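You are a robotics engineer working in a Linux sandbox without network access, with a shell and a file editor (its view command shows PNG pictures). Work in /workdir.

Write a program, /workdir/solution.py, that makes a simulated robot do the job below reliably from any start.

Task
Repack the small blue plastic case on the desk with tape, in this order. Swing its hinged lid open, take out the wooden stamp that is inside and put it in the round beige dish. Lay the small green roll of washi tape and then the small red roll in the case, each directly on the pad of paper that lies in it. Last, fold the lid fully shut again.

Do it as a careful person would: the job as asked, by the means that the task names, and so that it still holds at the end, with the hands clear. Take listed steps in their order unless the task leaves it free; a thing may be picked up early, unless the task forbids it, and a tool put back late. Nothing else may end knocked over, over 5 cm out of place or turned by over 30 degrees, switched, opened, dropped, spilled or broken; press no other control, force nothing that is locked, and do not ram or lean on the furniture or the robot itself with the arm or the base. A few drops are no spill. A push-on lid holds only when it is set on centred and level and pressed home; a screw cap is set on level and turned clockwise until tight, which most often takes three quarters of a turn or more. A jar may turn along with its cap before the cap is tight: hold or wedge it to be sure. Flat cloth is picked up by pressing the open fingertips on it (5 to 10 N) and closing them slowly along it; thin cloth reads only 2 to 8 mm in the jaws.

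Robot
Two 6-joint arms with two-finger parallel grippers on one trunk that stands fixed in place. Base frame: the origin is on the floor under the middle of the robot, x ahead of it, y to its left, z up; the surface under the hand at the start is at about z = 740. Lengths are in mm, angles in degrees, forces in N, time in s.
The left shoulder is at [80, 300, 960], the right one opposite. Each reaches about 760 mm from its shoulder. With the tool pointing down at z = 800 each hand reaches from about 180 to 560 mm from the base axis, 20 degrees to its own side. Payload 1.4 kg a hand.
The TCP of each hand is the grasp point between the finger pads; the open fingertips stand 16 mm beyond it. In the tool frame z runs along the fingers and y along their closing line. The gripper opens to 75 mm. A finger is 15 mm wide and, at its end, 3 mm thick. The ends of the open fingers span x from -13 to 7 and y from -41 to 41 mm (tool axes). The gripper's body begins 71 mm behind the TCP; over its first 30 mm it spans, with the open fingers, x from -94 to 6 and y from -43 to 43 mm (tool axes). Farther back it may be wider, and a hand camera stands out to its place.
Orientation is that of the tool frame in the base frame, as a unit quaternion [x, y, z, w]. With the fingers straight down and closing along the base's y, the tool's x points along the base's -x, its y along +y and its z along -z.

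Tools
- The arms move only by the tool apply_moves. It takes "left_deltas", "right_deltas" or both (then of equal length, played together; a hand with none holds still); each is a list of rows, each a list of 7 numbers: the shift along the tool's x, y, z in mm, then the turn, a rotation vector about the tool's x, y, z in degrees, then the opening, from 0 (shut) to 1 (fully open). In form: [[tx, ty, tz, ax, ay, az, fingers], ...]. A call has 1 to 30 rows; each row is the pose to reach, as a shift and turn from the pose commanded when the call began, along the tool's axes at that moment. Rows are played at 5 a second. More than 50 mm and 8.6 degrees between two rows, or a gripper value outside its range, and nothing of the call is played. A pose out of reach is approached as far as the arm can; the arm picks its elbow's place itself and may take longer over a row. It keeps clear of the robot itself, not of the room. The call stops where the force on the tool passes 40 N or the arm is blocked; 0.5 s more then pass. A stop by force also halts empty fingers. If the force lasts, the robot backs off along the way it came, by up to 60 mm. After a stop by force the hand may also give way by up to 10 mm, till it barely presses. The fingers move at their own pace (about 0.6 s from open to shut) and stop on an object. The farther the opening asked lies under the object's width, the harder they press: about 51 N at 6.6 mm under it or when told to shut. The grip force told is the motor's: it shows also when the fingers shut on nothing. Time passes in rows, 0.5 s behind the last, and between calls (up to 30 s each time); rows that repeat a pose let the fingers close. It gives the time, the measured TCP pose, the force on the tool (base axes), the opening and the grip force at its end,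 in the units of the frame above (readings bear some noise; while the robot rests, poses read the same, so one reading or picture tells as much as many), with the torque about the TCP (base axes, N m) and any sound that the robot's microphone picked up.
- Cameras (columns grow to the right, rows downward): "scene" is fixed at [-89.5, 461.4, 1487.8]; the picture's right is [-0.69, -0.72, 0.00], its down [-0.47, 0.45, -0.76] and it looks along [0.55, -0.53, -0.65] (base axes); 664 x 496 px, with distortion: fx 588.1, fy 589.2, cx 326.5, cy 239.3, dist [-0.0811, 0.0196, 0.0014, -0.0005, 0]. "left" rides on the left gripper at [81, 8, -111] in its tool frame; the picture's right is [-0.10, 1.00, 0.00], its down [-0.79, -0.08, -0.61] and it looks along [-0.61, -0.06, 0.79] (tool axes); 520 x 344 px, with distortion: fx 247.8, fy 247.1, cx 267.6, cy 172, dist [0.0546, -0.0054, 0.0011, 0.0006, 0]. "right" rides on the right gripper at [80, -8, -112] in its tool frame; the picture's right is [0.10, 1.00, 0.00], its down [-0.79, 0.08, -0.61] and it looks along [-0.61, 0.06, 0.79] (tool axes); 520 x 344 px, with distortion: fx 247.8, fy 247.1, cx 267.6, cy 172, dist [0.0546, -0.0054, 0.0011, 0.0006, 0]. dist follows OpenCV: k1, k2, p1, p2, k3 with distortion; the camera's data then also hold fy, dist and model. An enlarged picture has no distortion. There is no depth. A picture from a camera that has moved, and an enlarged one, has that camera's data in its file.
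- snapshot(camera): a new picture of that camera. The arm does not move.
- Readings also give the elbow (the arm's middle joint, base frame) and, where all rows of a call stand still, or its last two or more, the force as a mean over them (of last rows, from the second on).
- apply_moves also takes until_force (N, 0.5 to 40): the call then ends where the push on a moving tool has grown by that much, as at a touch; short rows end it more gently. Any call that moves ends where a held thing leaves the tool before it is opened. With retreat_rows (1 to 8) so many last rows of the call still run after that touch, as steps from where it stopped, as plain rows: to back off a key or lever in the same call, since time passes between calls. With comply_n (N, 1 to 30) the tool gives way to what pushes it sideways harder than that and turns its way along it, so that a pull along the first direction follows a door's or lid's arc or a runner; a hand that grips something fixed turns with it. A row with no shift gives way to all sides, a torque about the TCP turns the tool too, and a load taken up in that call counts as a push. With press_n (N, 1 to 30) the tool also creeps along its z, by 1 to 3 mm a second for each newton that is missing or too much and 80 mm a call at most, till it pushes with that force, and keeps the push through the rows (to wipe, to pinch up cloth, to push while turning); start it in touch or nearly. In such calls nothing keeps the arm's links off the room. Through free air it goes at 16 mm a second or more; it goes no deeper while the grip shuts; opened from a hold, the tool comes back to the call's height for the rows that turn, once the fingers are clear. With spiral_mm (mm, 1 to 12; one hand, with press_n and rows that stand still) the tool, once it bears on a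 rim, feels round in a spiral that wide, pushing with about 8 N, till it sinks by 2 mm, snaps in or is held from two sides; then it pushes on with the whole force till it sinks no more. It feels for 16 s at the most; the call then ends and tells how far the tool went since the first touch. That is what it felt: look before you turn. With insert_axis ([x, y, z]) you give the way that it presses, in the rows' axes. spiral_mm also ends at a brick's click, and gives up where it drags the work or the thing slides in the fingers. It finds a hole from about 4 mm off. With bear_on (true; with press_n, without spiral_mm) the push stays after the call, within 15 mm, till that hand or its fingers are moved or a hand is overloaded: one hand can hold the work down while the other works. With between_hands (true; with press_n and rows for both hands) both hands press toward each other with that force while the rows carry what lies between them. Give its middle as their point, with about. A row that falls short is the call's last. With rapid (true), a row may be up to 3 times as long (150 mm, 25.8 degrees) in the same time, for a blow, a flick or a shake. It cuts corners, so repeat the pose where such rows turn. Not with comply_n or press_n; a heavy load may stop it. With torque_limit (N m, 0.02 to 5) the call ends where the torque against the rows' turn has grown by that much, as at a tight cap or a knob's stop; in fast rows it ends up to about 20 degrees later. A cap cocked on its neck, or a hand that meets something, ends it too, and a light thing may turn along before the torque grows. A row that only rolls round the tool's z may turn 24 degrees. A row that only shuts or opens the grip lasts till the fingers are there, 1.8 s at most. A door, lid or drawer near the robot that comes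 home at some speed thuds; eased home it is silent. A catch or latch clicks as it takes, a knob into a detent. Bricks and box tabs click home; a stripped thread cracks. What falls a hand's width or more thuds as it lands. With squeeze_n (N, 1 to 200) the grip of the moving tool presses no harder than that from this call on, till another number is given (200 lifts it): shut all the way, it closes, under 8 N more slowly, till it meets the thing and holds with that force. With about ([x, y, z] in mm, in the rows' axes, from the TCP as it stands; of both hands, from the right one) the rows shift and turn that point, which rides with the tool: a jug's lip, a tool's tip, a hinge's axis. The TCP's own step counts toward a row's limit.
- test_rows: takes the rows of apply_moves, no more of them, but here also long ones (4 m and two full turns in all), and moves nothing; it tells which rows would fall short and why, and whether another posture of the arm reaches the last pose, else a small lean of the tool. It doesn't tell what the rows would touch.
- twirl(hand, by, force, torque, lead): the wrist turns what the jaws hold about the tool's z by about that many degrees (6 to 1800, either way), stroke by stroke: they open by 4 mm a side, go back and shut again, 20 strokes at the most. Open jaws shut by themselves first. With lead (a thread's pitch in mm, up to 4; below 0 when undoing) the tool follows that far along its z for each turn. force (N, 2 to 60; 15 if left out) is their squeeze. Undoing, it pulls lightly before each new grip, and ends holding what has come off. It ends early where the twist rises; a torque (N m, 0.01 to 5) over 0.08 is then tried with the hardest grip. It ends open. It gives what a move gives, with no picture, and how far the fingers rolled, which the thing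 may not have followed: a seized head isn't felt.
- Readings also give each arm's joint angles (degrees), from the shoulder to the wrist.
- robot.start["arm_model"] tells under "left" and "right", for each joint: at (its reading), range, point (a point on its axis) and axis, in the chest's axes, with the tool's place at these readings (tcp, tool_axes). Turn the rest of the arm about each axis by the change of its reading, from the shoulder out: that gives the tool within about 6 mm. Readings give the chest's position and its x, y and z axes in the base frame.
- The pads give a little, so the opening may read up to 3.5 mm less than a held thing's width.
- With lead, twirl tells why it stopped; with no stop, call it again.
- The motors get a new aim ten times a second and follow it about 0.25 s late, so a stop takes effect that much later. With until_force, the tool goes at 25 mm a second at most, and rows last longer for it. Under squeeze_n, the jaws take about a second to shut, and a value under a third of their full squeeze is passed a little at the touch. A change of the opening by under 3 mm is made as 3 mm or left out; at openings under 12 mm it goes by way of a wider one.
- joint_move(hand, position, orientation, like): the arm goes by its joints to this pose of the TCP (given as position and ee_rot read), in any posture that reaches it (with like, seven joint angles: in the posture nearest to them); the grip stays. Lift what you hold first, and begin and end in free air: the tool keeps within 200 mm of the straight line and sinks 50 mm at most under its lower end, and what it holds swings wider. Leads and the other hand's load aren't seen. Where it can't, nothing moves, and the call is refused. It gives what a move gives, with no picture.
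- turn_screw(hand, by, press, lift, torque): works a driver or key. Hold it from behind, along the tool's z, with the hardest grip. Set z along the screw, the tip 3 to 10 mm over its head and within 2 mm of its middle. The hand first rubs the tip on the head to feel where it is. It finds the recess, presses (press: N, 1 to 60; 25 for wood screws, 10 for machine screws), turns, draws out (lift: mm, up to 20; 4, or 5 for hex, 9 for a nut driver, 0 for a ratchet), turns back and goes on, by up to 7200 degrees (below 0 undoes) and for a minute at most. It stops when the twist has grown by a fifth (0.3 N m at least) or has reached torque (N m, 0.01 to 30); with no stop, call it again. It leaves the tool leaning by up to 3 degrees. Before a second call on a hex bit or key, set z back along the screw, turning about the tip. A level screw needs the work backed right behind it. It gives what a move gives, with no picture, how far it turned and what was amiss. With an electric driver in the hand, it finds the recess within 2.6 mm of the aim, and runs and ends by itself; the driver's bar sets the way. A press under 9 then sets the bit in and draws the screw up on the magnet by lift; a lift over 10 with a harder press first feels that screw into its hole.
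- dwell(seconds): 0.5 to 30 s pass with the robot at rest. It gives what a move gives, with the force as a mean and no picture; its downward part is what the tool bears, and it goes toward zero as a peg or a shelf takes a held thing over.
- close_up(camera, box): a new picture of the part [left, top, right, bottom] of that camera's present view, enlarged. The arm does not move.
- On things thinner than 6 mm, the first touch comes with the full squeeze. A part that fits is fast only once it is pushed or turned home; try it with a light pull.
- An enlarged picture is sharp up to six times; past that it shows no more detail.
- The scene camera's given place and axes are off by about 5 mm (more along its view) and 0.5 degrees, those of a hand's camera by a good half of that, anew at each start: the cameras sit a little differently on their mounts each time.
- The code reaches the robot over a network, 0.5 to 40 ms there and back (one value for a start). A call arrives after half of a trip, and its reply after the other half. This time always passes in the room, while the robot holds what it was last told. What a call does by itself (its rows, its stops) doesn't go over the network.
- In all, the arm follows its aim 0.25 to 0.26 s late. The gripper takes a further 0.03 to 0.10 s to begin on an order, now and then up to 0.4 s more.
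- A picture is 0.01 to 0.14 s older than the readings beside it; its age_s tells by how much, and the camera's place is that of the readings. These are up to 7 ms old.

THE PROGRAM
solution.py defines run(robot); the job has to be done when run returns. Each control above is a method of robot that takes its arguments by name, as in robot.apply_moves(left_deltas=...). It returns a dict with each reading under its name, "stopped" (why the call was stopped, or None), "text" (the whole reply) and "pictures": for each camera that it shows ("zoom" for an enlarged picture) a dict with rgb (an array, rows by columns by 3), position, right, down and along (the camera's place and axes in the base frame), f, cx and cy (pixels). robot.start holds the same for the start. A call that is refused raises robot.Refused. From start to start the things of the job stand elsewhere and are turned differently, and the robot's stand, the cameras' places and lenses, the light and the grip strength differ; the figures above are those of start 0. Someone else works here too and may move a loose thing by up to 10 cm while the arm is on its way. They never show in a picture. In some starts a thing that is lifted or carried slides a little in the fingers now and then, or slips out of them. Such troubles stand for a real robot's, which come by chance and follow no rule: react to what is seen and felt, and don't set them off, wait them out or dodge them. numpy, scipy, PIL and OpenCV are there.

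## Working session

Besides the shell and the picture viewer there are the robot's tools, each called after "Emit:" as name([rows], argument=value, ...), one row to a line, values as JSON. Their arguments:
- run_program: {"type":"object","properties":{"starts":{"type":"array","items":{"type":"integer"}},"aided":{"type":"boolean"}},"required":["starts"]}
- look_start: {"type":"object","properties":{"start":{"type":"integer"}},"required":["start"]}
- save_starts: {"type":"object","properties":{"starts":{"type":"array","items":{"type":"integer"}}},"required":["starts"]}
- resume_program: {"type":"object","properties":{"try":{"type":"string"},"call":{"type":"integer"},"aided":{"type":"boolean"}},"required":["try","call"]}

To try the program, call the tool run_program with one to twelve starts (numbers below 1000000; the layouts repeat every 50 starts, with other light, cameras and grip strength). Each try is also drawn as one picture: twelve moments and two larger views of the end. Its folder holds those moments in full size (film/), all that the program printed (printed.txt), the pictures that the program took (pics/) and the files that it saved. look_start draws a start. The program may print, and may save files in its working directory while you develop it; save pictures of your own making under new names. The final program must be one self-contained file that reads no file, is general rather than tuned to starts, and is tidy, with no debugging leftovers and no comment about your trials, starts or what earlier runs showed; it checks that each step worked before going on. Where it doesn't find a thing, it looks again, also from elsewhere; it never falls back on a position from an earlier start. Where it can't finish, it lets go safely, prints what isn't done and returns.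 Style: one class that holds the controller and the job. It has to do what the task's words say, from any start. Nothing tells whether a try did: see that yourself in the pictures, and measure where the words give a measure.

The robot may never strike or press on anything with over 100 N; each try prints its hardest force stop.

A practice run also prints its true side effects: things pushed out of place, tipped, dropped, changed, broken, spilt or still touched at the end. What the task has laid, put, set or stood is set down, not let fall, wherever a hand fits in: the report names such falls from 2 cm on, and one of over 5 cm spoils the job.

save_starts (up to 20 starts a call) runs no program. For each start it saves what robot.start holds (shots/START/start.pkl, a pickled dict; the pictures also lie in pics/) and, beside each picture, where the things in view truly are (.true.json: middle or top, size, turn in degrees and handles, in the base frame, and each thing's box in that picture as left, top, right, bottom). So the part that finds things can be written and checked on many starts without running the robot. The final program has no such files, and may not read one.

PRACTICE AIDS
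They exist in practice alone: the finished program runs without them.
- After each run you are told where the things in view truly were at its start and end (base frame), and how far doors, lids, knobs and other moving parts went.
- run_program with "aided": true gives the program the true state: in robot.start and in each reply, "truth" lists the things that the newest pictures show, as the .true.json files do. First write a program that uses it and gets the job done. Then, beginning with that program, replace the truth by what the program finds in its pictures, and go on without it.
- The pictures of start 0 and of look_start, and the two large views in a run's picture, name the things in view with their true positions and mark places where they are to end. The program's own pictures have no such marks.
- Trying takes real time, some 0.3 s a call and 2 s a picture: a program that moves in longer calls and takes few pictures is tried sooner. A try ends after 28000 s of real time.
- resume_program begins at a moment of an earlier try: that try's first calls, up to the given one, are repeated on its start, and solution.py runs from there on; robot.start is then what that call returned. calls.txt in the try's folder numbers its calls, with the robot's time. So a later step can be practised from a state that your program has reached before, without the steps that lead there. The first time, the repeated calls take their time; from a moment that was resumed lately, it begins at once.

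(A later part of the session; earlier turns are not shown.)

View /workdir/view/s.jpg

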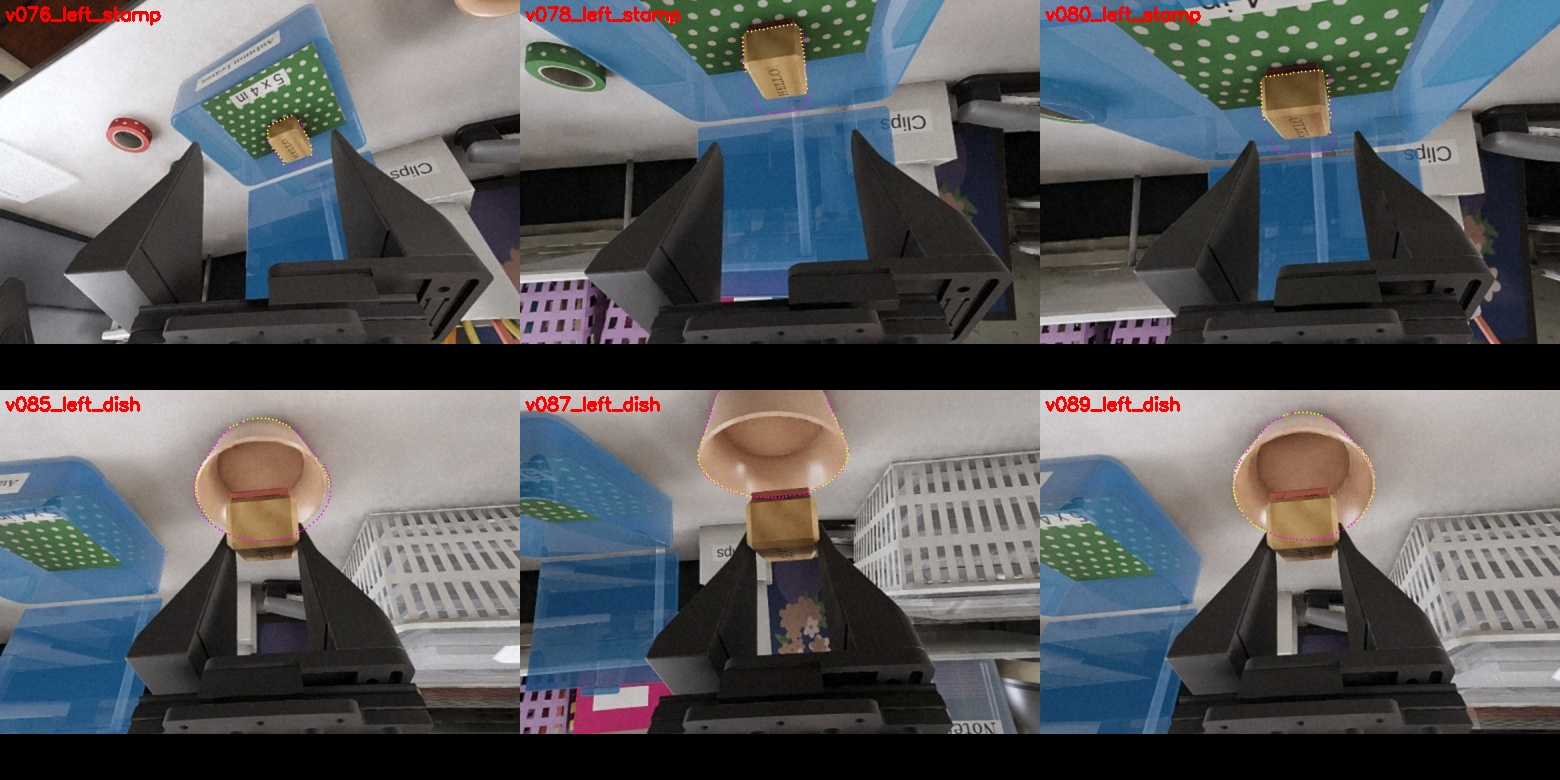

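```bash
cd /workdir && wc -l src/*.py && cat src/job.py
```

```text
   781 src/core.py
   446 src/core_old.py
    85 src/dev.py
   511 src/job.py
    46 src/s1.py
    93 src/s2.py
     4 src/tail.py
  1966 total

    # --------------------------------------------------------------------------------------------------- getting around

    @staticmethod
    def hand_outline(width, roll):
        """Points over the hull of a hand and of its wrist, which doesn't roll with it, in the tool frame."""
        body = block((-94, 6), (-43, 43), (-71, -101))
        wrist = block((-97, 35), (-32, 32), (-134, -200)) @ turn(z=-roll).T + [-43.5, 0, 0]
        camera = np.array([[x, y, z] for x, z in ((98, -98), (64, -124), (114, -119), (80, -145)) for y in (-30, 30)])
        finger = np.array([[-5, 3, 16], [6, 3, 16], [0, 32, -58], [-86, 32, -58]]) + [0, width / 2, 0]
        return np.vstack([(part + (part[:, None] - part) * share).reshape(-1, 3)
                          for part in (body, wrist, camera, finger, finger * [1, -1, 1])
                          for share in (0.125, 0.25, 0.375, 0.5)])

    def room(self, aim, roll):
        """How far a hand at this aim and roll keeps from the case, the robot's stand and the clutter round the work."""
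        def gap(spots, low, high):
            beyond = np.maximum(np.subtract(low, spots), spots - high)
            return (np.linalg.norm(np.maximum(beyond, 0), axis=1) + np.minimum(beyond.max(1), 0)).min()

        points = (self.hand_outline(aim.width, roll) - aim.point) @ aim.axes.T + aim.at
        case = self.belief("case")
        body = (points - case[:3]) @ turn(z=case[3])
        lid = (body - HINGE) @ turn(y=case[5]) + HINGE
        gaps = [gap(lid, (-78, -80, 56), (70, 80, 60)), points[:, 0].min() - STAND]
        gaps += [gap(points - self.anchor[:3], low, high) for low, high in CLUTTER.values()]
        for (axis, half), sign in product(enumerate((70, 80)), (1, -1)):
            low, high = np.array([-70.0, -80, 0]), np.array([70.0, 80, 56])
            low[axis], high[axis] = sign * (half - 1) - 1, sign * (half - 1) + 1
            gaps.append(gap(body, low, high))
        return min(gaps)

    def approach(self, hand, spot, pitches, width, headings, shorts):
        """The aim in easy reach that leaves most room, on one of these headings and so far short of a spot.

        Of the pitches, the first is taken that allows any.
        """
        shoulder = self.chest[0] + self.chest[1] @ self.robot.start["arm_model"][hand]["point"][0]
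        bearing = np.degrees(np.arctan2(spot[1] - shoulder[1], spot[0] - shoulder[0]))
        for pitch in pitches:
            options = []
            for heading, short in product(headings, shorts):
                aim = Aim(spot - turn(z=heading) @ [short, 0, 0], facing(heading, pitch), width, TCP)
                angles, leeway = self.posture(hand, aim)
                room = self.room(aim, angles[5])
                if room > -3 and leeway > 1:
                    detour = 0.03 * abs(heading - bearing) + 0.05 * short
                    options.append((min(room, 22) + 2 * min(leeway, 8) - detour, aim))
            if options:
                return max(options, key=lambda option: option[0])[1]
        raise RuntimeError("there is no room to reach in")

    @staticmethod
    def above(aim, back, up):
        """An aim drawn back along the fingers and raised."""
        return aim._replace(at=aim.at - back * aim.axes[:, 2] + [0, 0, up])

    def holds(self, hand):
        return self.held is not None and self.held.hand == hand and abs(self.now[hand + "_width"] - self.held.girth) < 5

    def travel(self, hand, aim):
        """Go to an aim at a safe height and by a lane in front of the lid, with open jaws unless they hold a thing."""
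        at, axes = self.where(hand, TCP)
        end, width = aim.at - aim.axes @ aim.point, 0 if self.holds(hand) else OPEN
        level, lane = max(CLEAR, end[2]), max(self.belief("case")[0] - 40, NEAR)
        path = [Aim([*at[:2], max(at[2], CLEAR)], axes, None, TCP)]
        if abs(at[1] - end[1]) > 60 or np.linalg.norm(turn_between(axes, aim.axes)) > 30:
            path += [Aim([np.clip(at[0], NEAR, lane), at[1], max(at[2], level)], axes, width, TCP),
                     Aim([np.clip(end[0], NEAR, lane), end[1], level], aim.axes, width, TCP)]
        path += [Aim([*end[:2], level], aim.axes, width, TCP), Aim(end, aim.axes, width, TCP)]
        self.go(**{hand: path}, step=25, rest=2)

    def park(self, hand):
        """Take a hand out of the way, to its own side of the case."""
        x, y, z = self.anchor[:3] + [-70, 265 * SIDE[hand], 170]
        self.travel(hand, Aim(np.array([max(x, NEAR), y, z]), facing(0, 12)))

    # ------------------------------------------------------------------------------------------- the case and its catch

    @staticmethod
    def clamp(*stages):
        """Paths on which the inner pads of both hands' lower fingers act as one wide gripper.

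        A stage: the middle between the pads, heading, pitch, gap to the case, squeeze and lift (N a hand).
        """
        paths = {hand: [] for hand in HANDS}
        for middle, yaw, pitch, gap, squeeze, lift in stages:
            for hand, side in SIDE.items():
                spin = turn(z=yaw)
                axes = spin @ turn(y=-pitch) @ turn(x=-45 * side) @ facing(0, 5)
                paths[hand].append(Aim(middle + spin @ [0, side * (80 + gap), 0], axes, OPEN,
                                       TIP + [0, side * OPEN / 2, 0], spin @ [0, -side * squeeze, lift]))
        return paths

    def measure_case(self):
        """Look at the case with both hands from where they are, or with every camera. Whether both hands saw it."""
        for _ in range(2):
            places = [self.belief("case") for hand in HANDS if self.see(hand, "case")]
            if len(places) < 2 or apart(*places) < 12:
                break
            for hand in HANDS:
                self.doubt(hand, [1.5] * 6)
        if not places and not self.spy("case"):
            raise RuntimeError("the case is not to be seen")
        return len(places) == 2

    def take_case(self, grip, pitch):
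        """Bring both hands beside the case, measure it and clamp it at this point of its own frame."""
        for _ in range(4):
            middle, yaw = self.on_case(grip), self.belief("case")[3]
            aloof = turn(z=yaw) @ ([0, 0, 20] if self.case_stands() else [-30, 0, 55])
            self.go(**self.clamp((middle + aloof, yaw, 0, 45, 0, 0)), rest=2)
            if self.measure_case() and np.linalg.norm(self.on_case(grip) - middle) < 20:
                break
        middle, yaw = self.on_case(grip), self.belief("case")[3]
        self.go(**self.clamp((middle + [0, 0, 15], yaw, pitch, 14, 0, 0), (middle, yaw, pitch, 9, 0, 0)), step=15)
        self.settle(*HANDS)
        self.go(**self.clamp((middle, yaw, pitch, 0, 0, 0)), step=4, rest=0)
        self.go(**self.clamp((middle, yaw, pitch, 0, SQUEEZE, 0)), step=10)
        return middle, yaw

    def carry_case(self, stages):
        """Move the clamped case through stages of middle, heading, pitch and lift; it swivels between the pads."""
        self.move(**self.clamp(*[(at, yaw, pitch, 0, SQUEEZE, lift) for at, yaw, pitch, lift in stages]), step=7)

    def leave_case(self, middle, yaw, pitch, away):
        stages = [(middle + [0, 0, 3], yaw, pitch, 0, 0, 0), (middle + [0, 0, 12], yaw, pitch, 15, 0, 0),
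                  (middle + away, yaw, 0, 45, 0, 0)]
        for _ in range(3):
            if self.move(**self.clamp(*stages), step=12, rest=2):
                break

    def stand_case(self):
        """Lift the case by its front end, so that it swivels about its rear edge, and stand it on its back."""
        middle, yaw = self.take_case([-44, 0, 24], 8)
        if self.home is None:
            self.home = self.belief("case")
        spot, spin = np.array([max(self.anchor[0] - 70, NEAR - 10), middle[1], DESK + 115]), turn(z=yaw)
        self.carry_case([(middle + spin @ [-6, 0, 46], yaw, 5, 0.7), (middle + spin @ [-16, 0, 81], yaw, 0, 0.7),
                         (spot + [-15, 0, 20], 0, -8, 1.3), (spot + [-15, 0, 3], 0, -10, 0), (spot, 0, -10, -1)])
        self.leave_case(spot, 0, -10, [0, 0, 20])
        self.adopt("case", [spot[0] - 94, spot[1], DESK, 0, 90, 0])
        self.measure_case()

    def pry(self, foot, push):
        """Press one fingertip on the standing case's top and spread the other against the lid's tab."""
        hand = self.choose_hand()
        side, width = SIDE[hand], 47 - foot

        def aim(height, spread=0, force=(0, 0, 0), place=foot):
            spin = turn(z=self.belief("case")[3])
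            axes = spin @ turn(y=-np.degrees(3.6 / (width + 3))) @ facing(-90 * side, 0)
            return Aim(self.on_case([-70 - height, 0, place]), axes, width + spread,
                       TIP - [0, side * ((width + spread) / 2 + 3), 0], spin @ force)

        beside = Aim(self.on_case([-125, 110 * side, 30]), facing(-90 * side, 30))
        self.go(**{hand: [beside, aim(45, 40, place=5)]}, rest=2)
        self.see(hand, "case")
        self.go(**{hand: aim(16)}, step=15, rest=2)
        self.see(hand, "case")
        self.go(**{hand: aim(11)}, step=15)
        self.settle(hand, within=1.3)
        self.go(**{hand: aim(0)}, step=4, rest=0)

        jacobian = self.chain(hand, self.joints[hand])[2][:3]
        give = 1000 * jacobian @ (jacobian / STIFFNESS).T
        hardest = min(PRESS + 3, PRESS_REACH / np.linalg.norm(give @ [push / 25, 0, -1]))
        if self.move(**{hand: [aim(0, 0, [0, 0, -12]), aim(0, 0, [push / 2, 0, -20])]}, step=12, rest=2):
            force = [push, 0, -min(hardest, 20 * PRESS / max(self.now[hand + "_force"][2], 10))]
            for spread in (0, 3, 6, 9, 12):
                if not self.move(**{hand: aim(0, spread, force)}):
                    break

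        spread = self.width[hand] - width
        self.move(**{hand: [aim(0, spread), aim(15, spread), aim(45, 40, place=5)]}, step=15, rest=2)
        self.doubt("case", [3, 3, 0, 2])
        self.see(hand, "case")
        self.go(**{hand: beside._replace(at=self.on_case([-125, 140 * side, 30]))})

    def lay_case(self):
        """Carry the standing case back to its place, land its rear edge and lower it about that edge."""
        middle, yaw = self.take_case([-44, 0, 36], -10)
        place = self.home.copy()
        place[0] = np.clip(FAR, place[0] - 30, place[0] - 5)
        stages = [(middle + [0, 0, 18], yaw, -10, 1.3)]
        for x, z, pitch, lift in ((28, 130, 25, 1.3), (12, 120, 25, 0.5), (-12, 116, 22, 0), (-38, 108, 16, 0),
                                  (-60, 95, 8, 0), (-72, 78, 0, 0.3), (-64, 55, 0, 0.6), (-41, 38, 0, 0)):
            stages.append((self.on_case([x, 0, z], place), place[3], pitch, lift))
        self.carry_case(stages)
        self.leave_case(stages[-1][0], place[3], 0, turn(z=place[3]) @ [-30, 0, 45])
        self.adopt("case", [*place[:4], 0, self.belief("case")[5]])
        self.measure_case()

    def release_catch(self):
        """Go on from how the case is seen to lie, till it is flat on the desk with its lid off the catch."""
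        self.tilts = (0, 90)
        for _ in range(12):
            to_pry = self.lid_is_caught() and self.pries
            if self.case_stands() and to_pry:
                self.pry(*self.pries.pop(0))
            elif self.case_stands():
                self.lay_case()
            elif to_pry:
                self.stand_case()
            else:
                break
        if self.case_stands() or self.lid_is_caught():
            raise RuntimeError("the lid's catch does not let go")
        self.tilts = (0,)

    # ---------------------------------------------------------------------------------------------------------- the lid

    def choose_hand(self):
        """Give the hand on whose side the case lies, and take the other one out of its way."""
        hand, other = HANDS if self.belief("case")[1] >= 0 else HANDS[::-1]
        self.park(other)
        return hand

    def cage(self, hand, angle, width=30):
        """The aim with the lid's tab loosely between the open jaws, at this angle of the lid."""
        pose = np.r_[self.belief("case")[:5], angle]
        slope, lean, depth = (np.interp(angle, (20, 75, WIDE), values)
                              for values in ((48, 55, 66), (5, 35, 40), (-76, -72, -69)))
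        axes = turn(z=pose[3]) @ turn(y=slope - 90) @ facing(-90 * SIDE[hand], lean)
        return Aim(self.on_case([depth, 0, 57.5], pose, True), axes, width, TCP)

    def swing(self, hand, start, end):
        angles = np.linspace(start, end, int(abs(end - start) / 8) + 2)[1:]
        self.go(**{hand: [self.cage(hand, angle) for angle in angles]}, step=11)

    def over_lid(self, hand, width):
        """The aim from which a hand comes to the upright lid's edge."""
        return Aim(self.on_case([-30, 15 * SIDE[hand], 225]), facing(-40 * SIDE[hand], 20), width)

    def look_in(self, hand):
        """Look down on the case from in front of where its lid rises. Whether the lid is off the case's mouth."""
        side = SIDE[hand]
        for _ in range(3):
            case = self.belief("case")
            self.travel(hand, Aim(self.on_case([-55, 25 * side, 135]), facing(case[3] - 25 * side, 14)))
            if self.see(hand, "case") and apart(self.belief("case"), case) < 25:
                return self.colours(self.picture)[1]["case"][self.patch(hand, self.on_case(MOUTH))].mean() < 0.8
            self.spy("case")
        raise RuntimeError("the case is not to be seen")

    def raise_lid(self, hand):
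        """Lift the tab on one finger, swing the lid wide and leave it upright, where it stays."""
        axes, finger = self.cage(hand, 0).axes, TIP - [0, 25 * SIDE[hand], 0]
        self.go(**{hand: [Aim(self.on_case([-100, 40 * SIDE[hand], 115]), axes, 60),
                          Aim(self.on_case([-84, 0, 68]), axes, 60)]}, rest=2)
        self.see(hand, "case")
        if self.lid_is_caught():
            raise RuntimeError("the lid's catch has taken again")
        axes = self.cage(hand, 0).axes
        self.go(**{hand: Aim(self.on_case([-83, 0, 43]), axes, 50, finger)}, step=15)
        self.settle(hand)
        self.go(**{hand: [Aim(self.on_case([-70, 0, z]), axes, 50, finger) for z in (43, 70)]}, step=4, rest=0)
        self.go(**{hand: self.cage(hand, 22)}, step=8, rest=0)
        self.swing(hand, 22, WIDE)
        self.swing(hand, WIDE, UPRIGHT - 1)
        loose = self.cage(hand, UPRIGHT + 1, 56)
        self.go(**{hand: [loose, self.above(loose, 45, 0)]}, step=8)
        self.go(**{hand: self.over_lid(hand, OPEN)})
        self.adopt_lid(UPRIGHT)

    def open_lid(self):
        self.release_catch()
        hand = self.choose_hand()
        if not self.lid_is_up():
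            self.raise_lid(hand)
        if not self.look_in(hand):
            self.adopt_lid(AJAR)
            raise RuntimeError("the lid did not stay up")
        self.park(hand)

    def lower_lid(self, hand):
        """Lead the lid down by its tab till it rests on the catch."""
        angle = self.belief("case")[5]
        loose = self.cage(hand, angle, 56)
        self.go(**{hand: [self.over_lid(hand, 56), self.above(loose, 45, 0)]})
        self.go(**{hand: loose}, step=8)
        self.go(**{hand: self.cage(hand, angle)})
        self.swing(hand, angle, 14)
        low = self.cage(hand, 6, 38)
        self.go(**{hand: [low, self.above(low, 35, 0)]}, step=6)
        self.adopt_lid(AJAR)

    def press_lid(self, hand):
        """Press on the lid's front, harder by steps, till the catch clicks."""
        def aim(height, force=0.0):
            return Aim(self.on_case([-56, 0, height]), facing(self.belief("case")[3] - 25 * SIDE[hand], 10), 20,
                       force=np.array([0, 0, -force]))

        self.go(**{hand: aim(95)}, rest=2)
        self.see(hand, "case")
        self.go(**{hand: aim(62)}, step=6, rest=0)
        for force in (6, 11, 16, 21, 25):
            if not self.move(**{hand: aim(60, force)}, step=12, rest=2) or "click" in self.now["text"]:
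                break
        self.move(**{hand: [aim(62), aim(90)]}, step=15)

    def shut_lid(self):
        hand = self.choose_hand()
        self.doubt("case", [2, 2, 0, 1, 0, 3 * self.lid_is_up()])
        if self.look_in(hand):
            self.lower_lid(hand)
            if self.look_in(hand):
                self.adopt_lid(UPRIGHT)
                raise RuntimeError("the lid did not come down")
        elif self.lid_is_up():
            self.adopt_lid(AJAR)
        self.press_lid(hand)
        self.go(**self.clamp((self.on_case([-74, 0, 85]), self.belief("case")[3], 0, 45, 0, 0)), rest=2)
        if not self.measure_case() or not self.lid_is_caught():
            raise RuntimeError("the lid's catch has not taken")

    # ---------------------------------------------------------------------------------------------- the stamp and rolls

    def watch(self, hand, spot, height=95, pitch=20):
        """Turn a hand's camera on a spot of the desk."""
        headings, shorts = np.arange(-60, 61, 15), (15, 40, 80, 130, 200, 280)
        self.travel(hand, self.approach(hand, np.r_[spot[:2], DESK + height], [pitch], OPEN, headings, shorts))

    def sight(self, hand, name):
        """Measure a thing from close by; where it isn't as believed, search the desk for it from several places."""
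        vantages = list(VANTAGES)
        if name == "stamp" and name not in self.known | self.handled:
            self.adopt(name, [*self.on_case([30, 0, PAD]), 0])
        elif name not in self.known:
            self.spy(name)
        for _ in range(2 * len(VANTAGES) + 3):
            if name in self.known:
                believed = self.belief(name)
                if self.in_case(name):
                    self.look_in(hand)
                else:
                    self.watch(hand, believed)
                if not self.see(hand, name):
                    self.known.remove(name)
                elif apart(self.belief(name), believed) < 40:
                    return
            elif vantages:
                x, y, pitch = vantages.pop(0)
                self.watch(hand, self.anchor[:2] + [x, y * SIDE[hand]], 170, pitch)
                if not self.see(hand, name) and not self.spy(name) and name == "stamp":
                    self.look_in(hand)
                    self.see(hand, name)
        raise RuntimeError(f"the {NAMES[name]} is not to be seen")

    def is_still_there(self, hand, name):
        """Whether a new picture shows a thing where it was believed to be."""
        believed = self.belief(name)
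        return self.see(hand, name) and apart(self.belief(name), believed) <= 15

    def grasp(self, hand, name):
        """The aim at which the open jaws stand round a thing."""
        pose = self.belief(name)
        if name == "stamp":
            yaws = [yaw for yaw in pose[3] + np.arange(-720, 721, 180) if -115 < yaw < 115]
            return self.approach(hand, pose[:3] + [0, 0, 21], PITCHES, 56, yaws, [9])
        width, headings = (60, np.arange(-30, 51, 10)) if self.in_case(name) else (70, np.arange(-90, 101, 10))
        return self.approach(hand, pose[:3] + [0, 0, 18], PITCHES, width, headings, [5])

    def pick(self, hand, name):
        """Grip a thing, looking at it again on the way down, and note how it lies in the hand."""
        has_outline = name == "stamp" or not self.in_case(name)
        if has_outline:
            self.sight(hand, name)
        self.travel(hand, self.above(self.grasp(hand, name), 25, 45 if self.in_case(name) else 15))
        for back, up in ((12, 18), (0, 12)):
            if has_outline and not self.is_still_there(hand, name):
                raise RuntimeError(f"the {NAMES[name]} is no longer where it was")
            aim = self.grasp(hand, name)
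            self.go(**{hand: self.above(aim, back, up)}, step=12, rest=2)
        self.settle(hand)
        self.go(**{hand: aim}, step=5)
        self.grip(hand, 0, squeeze_n=GRIP)
        self.handled.add(name)
        (at, axes), girth = self.where(hand, TCP), self.now[hand + "_width"]
        if abs(girth - GIRTH[name]) > 6:
            self.grip(hand, aim.width)
            raise RuntimeError(f"the jaws missed the {NAMES[name]}")
        self.held = Held(hand, girth, (self.belief(name)[:3] - at) @ axes * [1, 0, 1],
                         (self.solids(name, self.state)[0] - at) @ axes, aim)

    def place_on_pad(self, name):
        """Where a roll is to lie: in its own berth, or farther from the other roll if that lies too near."""
        spot, other = self.on_case(BERTHS[name]), ROLLS[1 - ROLLS.index(name)]
        if self.in_case(other):
            away = (spot - self.belief(other)[:3]) * [1, 1, 0]
            spot += away * max(0.0, 57 / np.linalg.norm(away) - 1)
        return spot

    def berth(self, hand, name):
        """The aim at which the held thing rests in its place."""
        if name == "stamp":
            spot, width, headings = self.belief("dish")[:3] + [0, 0, 5], 48, np.arange(-60, 61, 10)
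        else:
            spot, width, headings = self.place_on_pad(name), 56, self.belief("case")[3] + np.arange(-10, 31, 10)
        pitch = np.degrees(np.arccos(-self.held.source.axes[2, 2]))
        aim = self.approach(hand, spot + [0, 0, 19], [pitch], width, headings, [5])
        return aim._replace(at=spot - aim.axes @ self.held.foot)

    def put(self, hand, aim):
        """Set the held thing down at an aim and draw the hand away."""
        if not self.holds(hand):
            raise RuntimeError("the jaws have lost what they held")
        self.go(**{hand: self.above(aim, 0, 20)._replace(width=None)}, step=12)
        self.settle(hand, tries=2)
        self.go(**{hand: aim._replace(width=None, force=np.array([0, 0, -1.0]))}, step=4, rest=2)
        if self.where(hand, TCP)[0][2] - aim.at[2] > 9:
            raise RuntimeError("something is in the way of setting down")
        self.held = None
        self.grip(hand, aim.width)
        self.go(**{hand: self.above(aim, 5, 25)}, step=8, rest=0)
        self.go(**{hand: self.above(aim, 20, 65)}, step=20)

    def is_stowed(self, hand, name):
        """Look whether the stamp's wood shows in the dish, or a roll lies in its place on the pad."""
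        if name == "stamp":
            self.sight(hand, "dish")
            hue, dish = self.colours(self.picture)[0]["hue"], self.belief("dish")[:3]
            inner, whole = (self.patch(hand, dish + corners) for corners in (prism(36, 36, 36, (35,)), SHAPES["dish"]))
            return (np.abs(hue[inner] - np.median(hue[whole & ~inner]) - 17) < 9).mean() > 0.12
        self.look_in(hand)
        return self.see_in_case(hand, name) and apart(self.belief(name), self.place_on_pad(name)) < 12

    def stow(self, hand, name):
        """Take the stamp to the dish or a roll to the pad."""
        if not self.holds(hand):
            self.held = None
            if name in self.handled and self.is_stowed(hand, name):
                self.park(hand)
                return
            self.pick(hand, name)
        if name == "stamp":
            self.sight(hand, "dish")
        self.travel(hand, self.above(self.berth(hand, name), 15, 55))
        if not self.is_still_there(hand, "dish" if name == "stamp" else "case"):
            if name == "stamp":
                self.sight(hand, "dish")
            else:
                self.look_in(hand)
            self.travel(hand, self.above(self.berth(hand, name), 15, 55))
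        self.put(hand, self.berth(hand, name))
        if not self.is_stowed(hand, name):
            raise RuntimeError(f"the {NAMES[name]} does not lie in its place")
        self.park(hand)

    # ---------------------------------------------------------------------------------------------------------- the job

    def survey(self):
        """Find the case; each hand's looks at it from two sides also tell how far that arm is off its readings."""
        headings = [25, 50]
        while not self.spy("case"):
            if not headings:
                raise RuntimeError("the case is not to be seen")
            heading = headings.pop(0)
            self.go(**{hand: Aim(self.where(hand, TCP)[0], facing(-heading * side, 15), OPEN, TCP)
                       for hand, side in SIDE.items()}, rest=2)
        self.anchor = self.belief("case")
        for name in ("dish", *ROLLS):
            self.spy(name)
        for hand, side in SIDE.items():
            yaw = self.belief("case")[3]
            for at, axes in (([-105, 55 * side, 120], facing(yaw - 15 * side, 25)),
                             ([-70, 125 * side, 110], turn(z=yaw) @ turn(x=-45 * side) @ facing(0, 5))):
                self.go(**{hand: Aim(self.on_case(at), axes, OPEN)}, rest=2)
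                self.see(hand, "case")
        self.anchor = self.belief("case")

    def back_off(self):
        """Raise the hands that are low, with their jaws as they are."""
        for hand in HANDS:
            at, axes = self.where(hand, TCP)
            self.move(**{hand: Aim([*at[:2], max(at[2], CLEAR)], axes, None, TCP)}, step=12, rest=2)

    def withdraw(self):
        """Put what is still in a hand back where it was taken, and take the hands out of the way."""
        for hand in HANDS:
            if self.holds(hand):
                self.travel(hand, self.above(self.held.source, 15, 55))
                self.put(hand, self.held.source)
            if self.anchor is not None:
                self.park(hand)

    def attempt(self, words, step):
        """Try a step again after each setback, going on from what is then seen and felt."""
        for _ in range(TRIES):
            try:
                step()
                return True
            except (RuntimeError, ValueError, cv2.error) as setback:
                print(f"Trying to {words}: {setback}")
                with suppress(RuntimeError):
                    self.back_off()
        return False

    def run(self):
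        steps = [("find the case", self.survey),
                 ("open the lid", self.open_lid),
                 ("put the stamp in the dish", lambda: self.stow("left", "stamp")),
                 ("lay the green roll in the case", lambda: self.stow("right", "green")),
                 ("lay the red roll in the case", lambda: self.stow("right", "red")),
                 ("shut the lid", self.shut_lid)]
        while steps and self.attempt(*steps[0]):
            del steps[0]
        undone = [words for words, _ in steps]
        if not self.attempt("clear the hands", self.withdraw):
            undone.append("clear the hands")
        print("Not done: " + "; ".join(undone) if undone else "The case is repacked and shut.")
```

```bash
cd /workdir && sed -n 1,420p src/core.py
```

```text
"""Repack the blue case: open its lid, put the stamp in the dish, lay in the green and the red roll, shut the lid.

The lid's catch holds more than the case weighs, and the lid covers all of the case's top. So both hands stand the case
on its back, where one finger holds it down while the other pushes the lid's tab off the catch, and lay it down again.

The joints are soft and their readings are off. One estimate holds the poses of the things along with the errors of
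the arms and cameras, and each outline that is fitted to a picture improves all of them. Forces are exerted by
commanding the joints beyond a contact.

Lengths are in mm, angles in degrees and forces in N. The case's frame has its origin under the middle of its floor,
x toward the hinge and z up. Its pose is x, y, z, yaw, tilt onto its back and lid angle; a thing's is x, y, z, yaw.
"""
from collections import namedtuple
from contextlib import suppress
from itertools import product

import cv2
import numpy as np
from scipy.ndimage import binary_fill_holes, gaussian_filter, map_coordinates
from scipy.spatial.transform import Rotation


def turn(x=0.0, y=0.0, z=0.0):
    """Rotation matrix of a rotation vector."""
    return cv2.Rodrigues(np.radians([x, y, z], dtype=float))[0]


def turn_between(start, end):
    """Rotation vector that takes one set of axes to another."""
    return Rotation.from_matrix(end @ start.T).as_rotvec(degrees=True)


def facing(yaw, pitch):
    """Tool axes with the fingers down, swung by pitch toward the heading yaw."""
    return turn(z=yaw) @ turn(y=-pitch) @ np.diag([-1.0, 1.0, -1.0])


def apart(one, other):
    """Distance of two places, seen from above."""
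    return np.linalg.norm(np.subtract(one[:2], other[:2]))


def block(xs, ys, zs):
    """All points with these coordinates."""
    return np.array(list(product(xs, ys, zs)), float)


def prism(a, b, radius, zs, steps=5):
    """Corners of an upright prism over a rounded rectangle of half sides a and b."""
    ring = [(sx * (a - radius + radius * np.cos(t)), sy * (b - radius + radius * np.sin(t)))
            for sx in (1, -1) for sy in (1, -1) for t in np.linspace(0, np.pi / 2, steps)]
    return np.array([[x, y, z] for x, y in ring for z in zs])


# The robot.
HANDS = ("left", "right")
SIDE = {"left": 1, "right": -1}
JOINTS = [0, 1, 3, 4, 5, 6]                                 # the readings that belong to joints which move
STIFFNESS = np.array([80.0, 80.0, 80.0, 10.0, 10.0, 10.0])  # N m per radian
DEAD_BAND = np.array([0.2, 0.7, 0.48, 0.33, 0.35, 0.3])     # by which friction keeps a joint behind its command
LINK_FLEX = 0.12                                            # unread bend of a link, as a share of its joint's
TCP, TIP = np.zeros(3), np.array([0.0, 0.0, 16.0])
OPEN = 75
STAND, NEAR, FAR = 175.0, 360.0, 480.0                      # x of the robot's front and of the ends of easy reach

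# The desk: its height, the hands' height when they travel, and boxes round the case's place that hold other things.
DESK = 740.0
CLEAR = DESK + 100
CLUTTER = {"shelf": ((152, -999, 95), (999, 999, 999)), "shelf's leg": ((155, -394, -99), (180, -370, 999)),
           "pen cups": ((150, -5, -99), (999, 999, 999)), "basket": ((-12, 303, -99), (999, 999, 155)),
           "grey box": ((-42, -999, -99), (999, -524, 999)), "side table": ((-999, -999, -99), (999, -620, 999))}
# Places to search from, ahead of the case's place and to a hand's side of it, with the fingers' pitch.
VANTAGES = ((-10, 250, 20), (-55, 250, -6), (40, 170, 20), (30, 400, 20), (-55, 400, -6), (-55, 130, 0))

# The case, in its own frame.
BODY = prism(69.8, 79.7, 11.5, (0, 56))
FACES = [sign * (BODY - BODY.mean(0))[:, axis] > np.ptp(BODY[:, axis]) / 2 - 12
         for axis in range(3) for sign in (1, -1)]
LID = block((-69.5, 69.5), (-79.5, 79.5), (56, 59))
TAB = block((-78, -69.5), (-20, 20), (56, 59.5))
LABEL = block((-70.1,), (-45.8, 45.8), (15.4, 36.5))
MOUTH = block((-68, 68), (-78, 78), (56,))
HEEL, HINGE = np.array([70.0, 0.0, 0.0]), np.array([72.0, 0.0, 57.0])
PAD = 16.0
BERTHS = {"green": (-14, 25, PAD), "red": (25, -20, PAD)}
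AJAR, UPRIGHT, WIDE = 2.6, 90.0, 106.0                      # the lid: resting on its catch, left standing, swung to

# The other things: their outlines, and their colours as hue, its tolerance, and least and most saturation.
ROLLS = ("green", "red")
NAMES = {"stamp": "stamp", "dish": "dish", "green": "green roll", "red": "red roll"}
ROLL, CORE = prism(24, 24, 24, (0, 15), 9), prism(17, 17, 17, (15,), 9)
SHAPES = {"green": ROLL, "red": ROLL, "stamp": block((-25, 25), (-18, 18), (0, 30)),
          "dish": np.vstack([prism(38, 38, 38, (0,), 9), prism(48, 48, 48, (36,), 9)])}
GIRTH = {"stamp": 35, "green": 46, "red": 46}
HUES = {"case": (208, 22, 0.28, 1.0), "green": (122, 35, 0.22, 1.0), "red": (358, 14, 0.45, 1.0),
        "dish": (26, 13, 0.16, 0.65), "stamp": (35, 13, 0.2, 0.8)}

# The handling.
SQUEEZE, GRIP = 8.0, 18.0                                   # on the case between both hands, on a thing in the jaws
PRESS, PRESS_REACH = 30.0, 92.0                             # on the standing case, and how far beyond it to command
PRIES = ((29, 2), (22, 4), (22, 5.5), (26, 5), (20, 6))     # where the pressing finger stands, and its forward push
PITCHES = (42, 50)                                          # of the fingers on a thing: as a rule, and if cramped
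TRIES = 8

# The parts of the estimate, and how uncertain each is at first: joint and camera errors, then the things' poses.
ARM_ERRORS = [2.0] * 6 + [0.5] * 3 + [0.4] * 3
SPREADS = {"left": ARM_ERRORS, "right": ARM_ERRORS, "scene": [5] * 3 + [0.5] * 3,
           "case": [0] * 6, "dish": [0] * 4, "green": [0] * 4, "red": [0] * 4, "stamp": [0] * 4}

# A pose for a point of the tool, with the jaws' opening (None keeps it) and the force to exert there.
Aim = namedtuple("Aim", "at axes width point force", defaults=(None, TIP, np.zeros(3)))
# A thing in the jaws: their opening on it, its foot and corners in the tool frame, and the aim at which it was taken.
Held = namedtuple("Held", "hand girth foot corners source")


class Repacker:
    """Drives the arms, keeps track of the things and does the job. A setback is raised as a RuntimeError."""

    def __init__(self, robot):
        self.robot = robot
        start = robot.start
        self.chest = np.array(start["chest position"], float), np.array(start["chest axes"], float).T

        # For each arm: joints as read, commanded and aimed at, the way they last turned, their trim, and the load.
        self.joints, self.sent, self.goal, self.way, self.trim, self.load = {}, {}, {}, {}, {}, {}
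        self.width = {hand: min(OPEN, start[hand + "_width"]) for hand in HANDS}
        self.adrift = set()
        self.now = None
        self.take_reading(start)

        # The estimate with its covariance, and what the cameras need.
        spreads = np.concatenate(list(SPREADS.values()))
        ends = np.cumsum([len(spread) for spread in SPREADS.values()])
        self.slots = dict(zip(SPREADS, np.split(np.arange(len(spreads)), ends[:-1])))
        self.state, self.cover = np.zeros(len(spreads)), np.diag(np.square(spreads) + 1e-4)
        self.known = set()
        self.mount, self.told_mount, self.seen_at = {}, {}, {}
        self.picture = None

        # The job: where the case was found and where it is to end, how it may lie, and what has been handled.
        self.anchor = self.home = self.held = None
        self.tilts = (0,)
        self.pries = list(PRIES * 2)
        self.handled = set()

        for hand in HANDS:
            self.resync(hand)
            self.find_mount(hand)

    # --------------------------------------------------------------------------------------------------------- the arms

    def chain(self, hand, angles):
        """TCP position, axes and Jacobian (m and rad) at these joint angles."""
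        model = self.robot.start["arm_model"][hand]
        shift, spin = self.chest
        points, axes = [], []
        for joint, angle in zip(JOINTS, angles):
            axis, point = np.array(model["axis"][joint]), np.array(model["point"][joint])
            axis = axis / np.linalg.norm(axis)
            points.append(spin @ point + shift)
            axes.append(spin @ axis)
            step = turn(*axis * (angle - model["at"][joint]))
            shift, spin = spin @ (point - step @ point) + shift, spin @ step
        tcp, axes = spin @ np.array(model["tcp"]) + shift, np.array(axes)
        u, _, v = np.linalg.svd(np.array(model["tool_axes"]).T)
        return tcp, spin @ u @ v, np.vstack([np.cross(axes, tcp - np.array(points)).T / 1000, axes.T])

    def solve(self, hand, tcp, axes, angles):
        """Joint angles for a pose, starting from nearby ones."""
        for _ in range(25):
            at, spin, jacobian = self.chain(hand, angles)
            miss = np.r_[(tcp - at) / 1000, np.radians(turn_between(spin, axes))]
            if np.abs(miss).max() < 2e-5:
                break
            step = np.degrees(np.linalg.solve(jacobian.T @ jacobian + 1e-5 * np.eye(6), jacobian.T @ miss))
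            angles = angles + step / max(1.0, np.abs(step).max() / 20)
        return angles

    def posture(self, hand, aim):
        """Joint angles at an aim, and by how much they keep within their ranges: below zero if it is out of reach."""
        model, tcp = self.robot.start["arm_model"][hand], aim.at - aim.axes @ aim.point
        angles = self.solve(hand, tcp, aim.axes, np.array(model["at"])[JOINTS])
        at, axes, _ = self.chain(hand, angles)
        if np.linalg.norm(at - tcp) + np.linalg.norm(turn_between(axes, aim.axes)) > 1:
            return angles, -99.0
        low, high = np.array(model["range"])[JOINTS].T
        return angles, min((angles - low - [0, 0, 20, 0, 0, 0]).min(), (high - angles).min())

    def take_reading(self, reply):
        self.now = reply
        for hand in HANDS:
            axes = Rotation.from_quat(reply[hand + "_ee_rot"]).as_matrix()
            rough = np.array(reply[hand + "_joint angles"])[JOINTS]
            self.joints[hand] = self.solve(hand, np.array(reply[hand + "_position"]), axes, rough)

    def resync(self, hand):
        """After a stop the robot aims at where the arm stands."""
        self.sent[hand], self.goal[hand] = self.joints[hand].copy(), None
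        self.way[hand], self.trim[hand], self.load[hand] = np.zeros((3, 6))

    def catch_up(self, *hands):
        """A stop in touch leaves the robot aiming beyond the hand; back in free air, the readings tell by how much."""
        for hand in hands:
            if hand in self.adrift and not self.load[hand].any():
                self.adrift.remove(hand)
                self.sent[hand] = self.joints[hand] + DEAD_BAND * self.way[hand]

    def true_joints(self, hand, state):
        return self.joints[hand] + state[self.slots[hand][:6]] - LINK_FLEX * (self.sent[hand] - self.joints[hand])

    def where(self, hand, point=TIP):
        """Where a point of the tool truly is, and the tool's axes."""
        tcp, axes, _ = self.chain(hand, self.true_joints(hand, self.state))
        return tcp + axes @ point, axes

    def command(self, hand, angles):
        """Joint command that holds the arm at these true angles under its load (N and N m at the TCP)."""
        bend = np.degrees(self.chain(hand, angles)[2].T @ self.load[hand] / STIFFNESS)
        lead = self.trim[hand] + DEAD_BAND * self.way[hand]
        return angles - self.state[self.slots[hand][:6]] + (1 + LINK_FLEX) * bend + lead

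    def play(self, rows, **options):
        """Send rows of joint commands and openings, split so that they keep the robot's limits. False on a stop."""
        hands = list(rows[0])
        poses, before = [], {hand: self.sent[hand] for hand in hands}
        for row in rows:
            count = 1
            for hand in hands:
                a, b = self.chain(hand, before[hand]), self.chain(hand, row[hand][0])
                count = max(count, int(np.ceil(np.linalg.norm(b[0] - a[0]) / 45)),
                            int(np.ceil(np.linalg.norm(turn_between(a[1], b[1])) / 7.5)))
            for part in np.arange(1, count + 1) / count:
                poses.append({hand: (before[hand] + (angles - before[hand]) * part, width)
                              for hand, (angles, width) in row.items()})
            before = {hand: row[hand][0] for hand in hands}
        for first in range(0, len(poses), 30):
            batch = poses[first:first + 30]
            deltas = {hand + "_deltas": [self.delta(hand, *pose[hand]) for pose in batch] for hand in hands}
            try:
                self.take_reading(self.robot.apply_moves(**deltas, **options))
            except self.robot.Refused as refusal:
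                self.goal.update(dict.fromkeys(hands))
                raise RuntimeError(refusal) from refusal
            self.sent.update({hand: batch[-1][hand][0] for hand in hands})
            if self.now["stopped"] or "out of reach" in self.now["text"]:
                for hand in HANDS if self.now["stopped"] else hands:
                    self.resync(hand)
                self.adrift.update(hands)
                return False
        return True

    def delta(self, hand, angles, width):
        """The robot's row for a joint command and an opening."""
        (origin, axes, _), (tcp, spin, _) = self.chain(hand, self.sent[hand]), self.chain(hand, angles)
        return np.r_[axes.T @ (tcp - origin), axes.T @ turn_between(axes, spin), width / OPEN].tolist()

    def move(self, step=35.0, rest=1, **paths):
        """Lead the named hands together through their aims, then rest for some rows. False if it was cut short."""
        paths = {hand: path if isinstance(path, list) else [path] for hand, path in paths.items()}
        angles = {hand: self.true_joints(hand, self.state) if self.goal[hand] is None else self.goal[hand]
                  for hand in paths}
        rows = []
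        for aims in zip(*paths.values()):
            legs, count = {}, 1
            for hand, aim in zip(paths, aims):
                tcp, axes, _ = self.chain(hand, angles[hand])
                begin, twist = tcp + axes @ aim.point, turn_between(axes, aim.axes)
                load = np.r_[aim.force, np.cross(aim.axes @ aim.point / 1000, aim.force)]
                legs[hand] = aim, begin, axes, twist, self.load[hand], load
                effort = 6 * np.linalg.norm(load[:3] - self.load[hand][:3])
                count = max(count, int(np.ceil((np.linalg.norm(aim.at - begin) + effort) / step)),
                            int(np.ceil(np.linalg.norm(twist) / 6)))
            for part in np.arange(1, count + 1) / count:
                row = {}
                for hand, (aim, begin, axes, twist, old, new) in legs.items():
                    spin = turn(*twist * part) @ axes
                    reached = self.solve(hand, begin + (aim.at - begin) * part - spin @ aim.point, spin, angles[hand])
                    self.way[hand] = np.clip(self.way[hand] + (reached - angles[hand]) / 0.3, -1, 1)
                    self.trim[hand] *= np.exp(-np.abs(reached - angles[hand]) / 3)
                    angles[hand], self.load[hand] = reached, old + (new - old) * part
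                    if aim.width is not None:
                        self.width[hand] = aim.width
                    row[hand] = self.command(hand, reached), self.width[hand]
                rows.append(row)
        self.goal.update(angles)
        arrived = self.play(rows + rows[-1:] * rest)
        if arrived and rest > 1:
            self.catch_up(*paths)
        return arrived

    def go(self, **how):
        """A move that has to arrive."""
        if not self.move(**how):
            raise RuntimeError(self.now["stopped"] or "a pose was out of reach")

    def settle(self, *hands, within=2.5, tries=3):
        """In free air, work off what joint friction and sag leave of the way to the last aim."""
        for _ in range(tries):
            row = {}
            for hand in hands:
                if self.goal[hand] is None:
                    continue
                tcp, axes, _ = self.chain(hand, self.goal[hand])
                short = np.linalg.norm(tcp + axes @ TIP - self.where(hand)[0])
                if short > 14:
                    raise RuntimeError("something holds the arm back")
                if short < within:
                    continue
                miss = self.goal[hand] - self.true_joints(hand, self.state)
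                way = np.where(np.abs(miss) > 0.08, np.sign(miss), self.way[hand])
                self.trim[hand] += np.where(way * self.way[hand] > 0.5, 0.7, 0.1) * miss
                self.way[hand] = way
                row[hand] = self.command(hand, self.goal[hand]), self.width[hand]
            if not row:
                break
            self.play([row, row])

    def grip(self, hand, width, **options):
        """Open or shut the jaws where they stand."""
        self.width[hand] = width
        self.play([{hand: (self.sent[hand], width)}] * 3, **options)

    # ----------------------------------------------------------------------------------------------------- the estimate

    def belief(self, name):
        return self.state[self.slots[name]].copy()

    def assume(self, name, pose, spread):
        """Set what is believed of a thing, unrelated to all that was seen before."""
        slot = self.slots[name]
        self.state[slot] = pose
        self.cover[slot, :] = self.cover[:, slot] = 0
        self.cover[slot, slot] = np.square(spread) + 1e-4
        self.known.add(name)

    def adopt(self, name, pose):
        """Believe a thing to be at about this pose."""
        if name == "case":
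            self.assume(name, pose, [25, 25, 0.3, 10, 1.5 if pose[4] > 45 else 0, 4 if pose[5] > 45 else 0])
        else:
            self.assume(name, pose, [25, 25, 1, 20] if name == "stamp" else [25, 25, 0.3, 0])

    def adopt_lid(self, angle):
        self.adopt("case", [*self.belief("case")[:5], angle])

    def doubt(self, name, spread):
        """Make the first values of a part of the estimate less certain."""
        slot = self.slots[name][:len(spread)]
        self.cover[slot, slot] += np.square(spread)

    def case_stands(self):
        return self.belief("case")[4] > 45

    def lid_is_up(self):
        return self.belief("case")[5] > 45

    def lid_is_caught(self):
        return self.belief("case")[5] < AJAR / 2

    def on_case(self, points, pose=None, lid=False):
        """Base coordinates of points of the case's body or lid."""
        pose = self.belief("case") if pose is None else pose
        points = np.array(points, float)
        if lid:
            points = (points - HINGE) @ turn(y=pose[5]).T + HINGE
        return ((points - HEEL) @ turn(y=pose[4]).T + HEEL) @ turn(z=pose[3]).T + pose[:3]

    def solids(self, name, state):
        """The convex parts of a thing, in base coordinates."""
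        pose = state[self.slots[name]]
        if name == "case":
            return [self.on_case(LID, pose, True), self.on_case(BODY, pose), self.on_case(TAB, pose, True),
                    self.on_case(LABEL, pose)]
        return [SHAPES[name] @ turn(z=pose[3]).T + pose[:3]]

    def ground(self, name, spot):
        """Height of what a thing rests on at this place."""
        if "case" in self.known and name != "dish":
            case = self.belief("case")
            if (np.abs((spot[:2] - case[:2]) @ turn(z=case[3])[:2, :2]) < [70, 80]).all():
                return DESK + PAD
        return DESK

    def in_case(self, name):
        return name in self.known and self.ground(name, self.belief(name)) > DESK

    def rests(self, name):
        """The ways in which a thing may rest, as poses at the base's origin."""
        if name != "case":
            levels = (DESK, DESK + PAD) if name == "stamp" else (DESK,)
            return [np.array([0, 0, level, 0.0]) for level in levels]
        yaw, _, lid = self.belief("case")[3:]
        return [np.array([0, 0, DESK, yaw, tilt, lid]) for tilt in self.tilts]

    @staticmethod
    def regress(residual, value, prior, information, scale, sigma, rounds):
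        """Robust Gauss-Newton fit against a Gaussian prior; also gives the information gained."""
        miss = residual(value)
        slopes = np.array([(residual(value + 0.01 * unit) - miss) / 0.01 for unit in np.eye(len(value))]).T
        begin = value
        for _ in range(rounds):
            weights = 1 / (1 + ((miss + slopes @ (value - begin)) / scale) ** 2) / sigma ** 2
            gained = slopes.T @ (slopes * weights[:, None])
            pull = information @ (prior - begin) - slopes.T @ (weights * miss)
            value = begin + np.linalg.solve(information + gained, pull)
        return value, gained

    # ------------------------------------------------------------------------------------------------------ the cameras

    @staticmethod
    def told_place(picture):
        """A camera's position and axes as the robot tells them."""
        axes = Rotation.from_matrix(np.array([picture["right"], picture["down"], picture["along"]]).T).as_matrix()
        return np.array(picture["position"], float), axes

    def camera(self, name, picture, state):
        """Lens, position and axes of a camera, with the errors that the state holds."""
        errors = state[self.slots[name]]
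        if name == "scene":
            origin, axes = self.told_place(picture)
```

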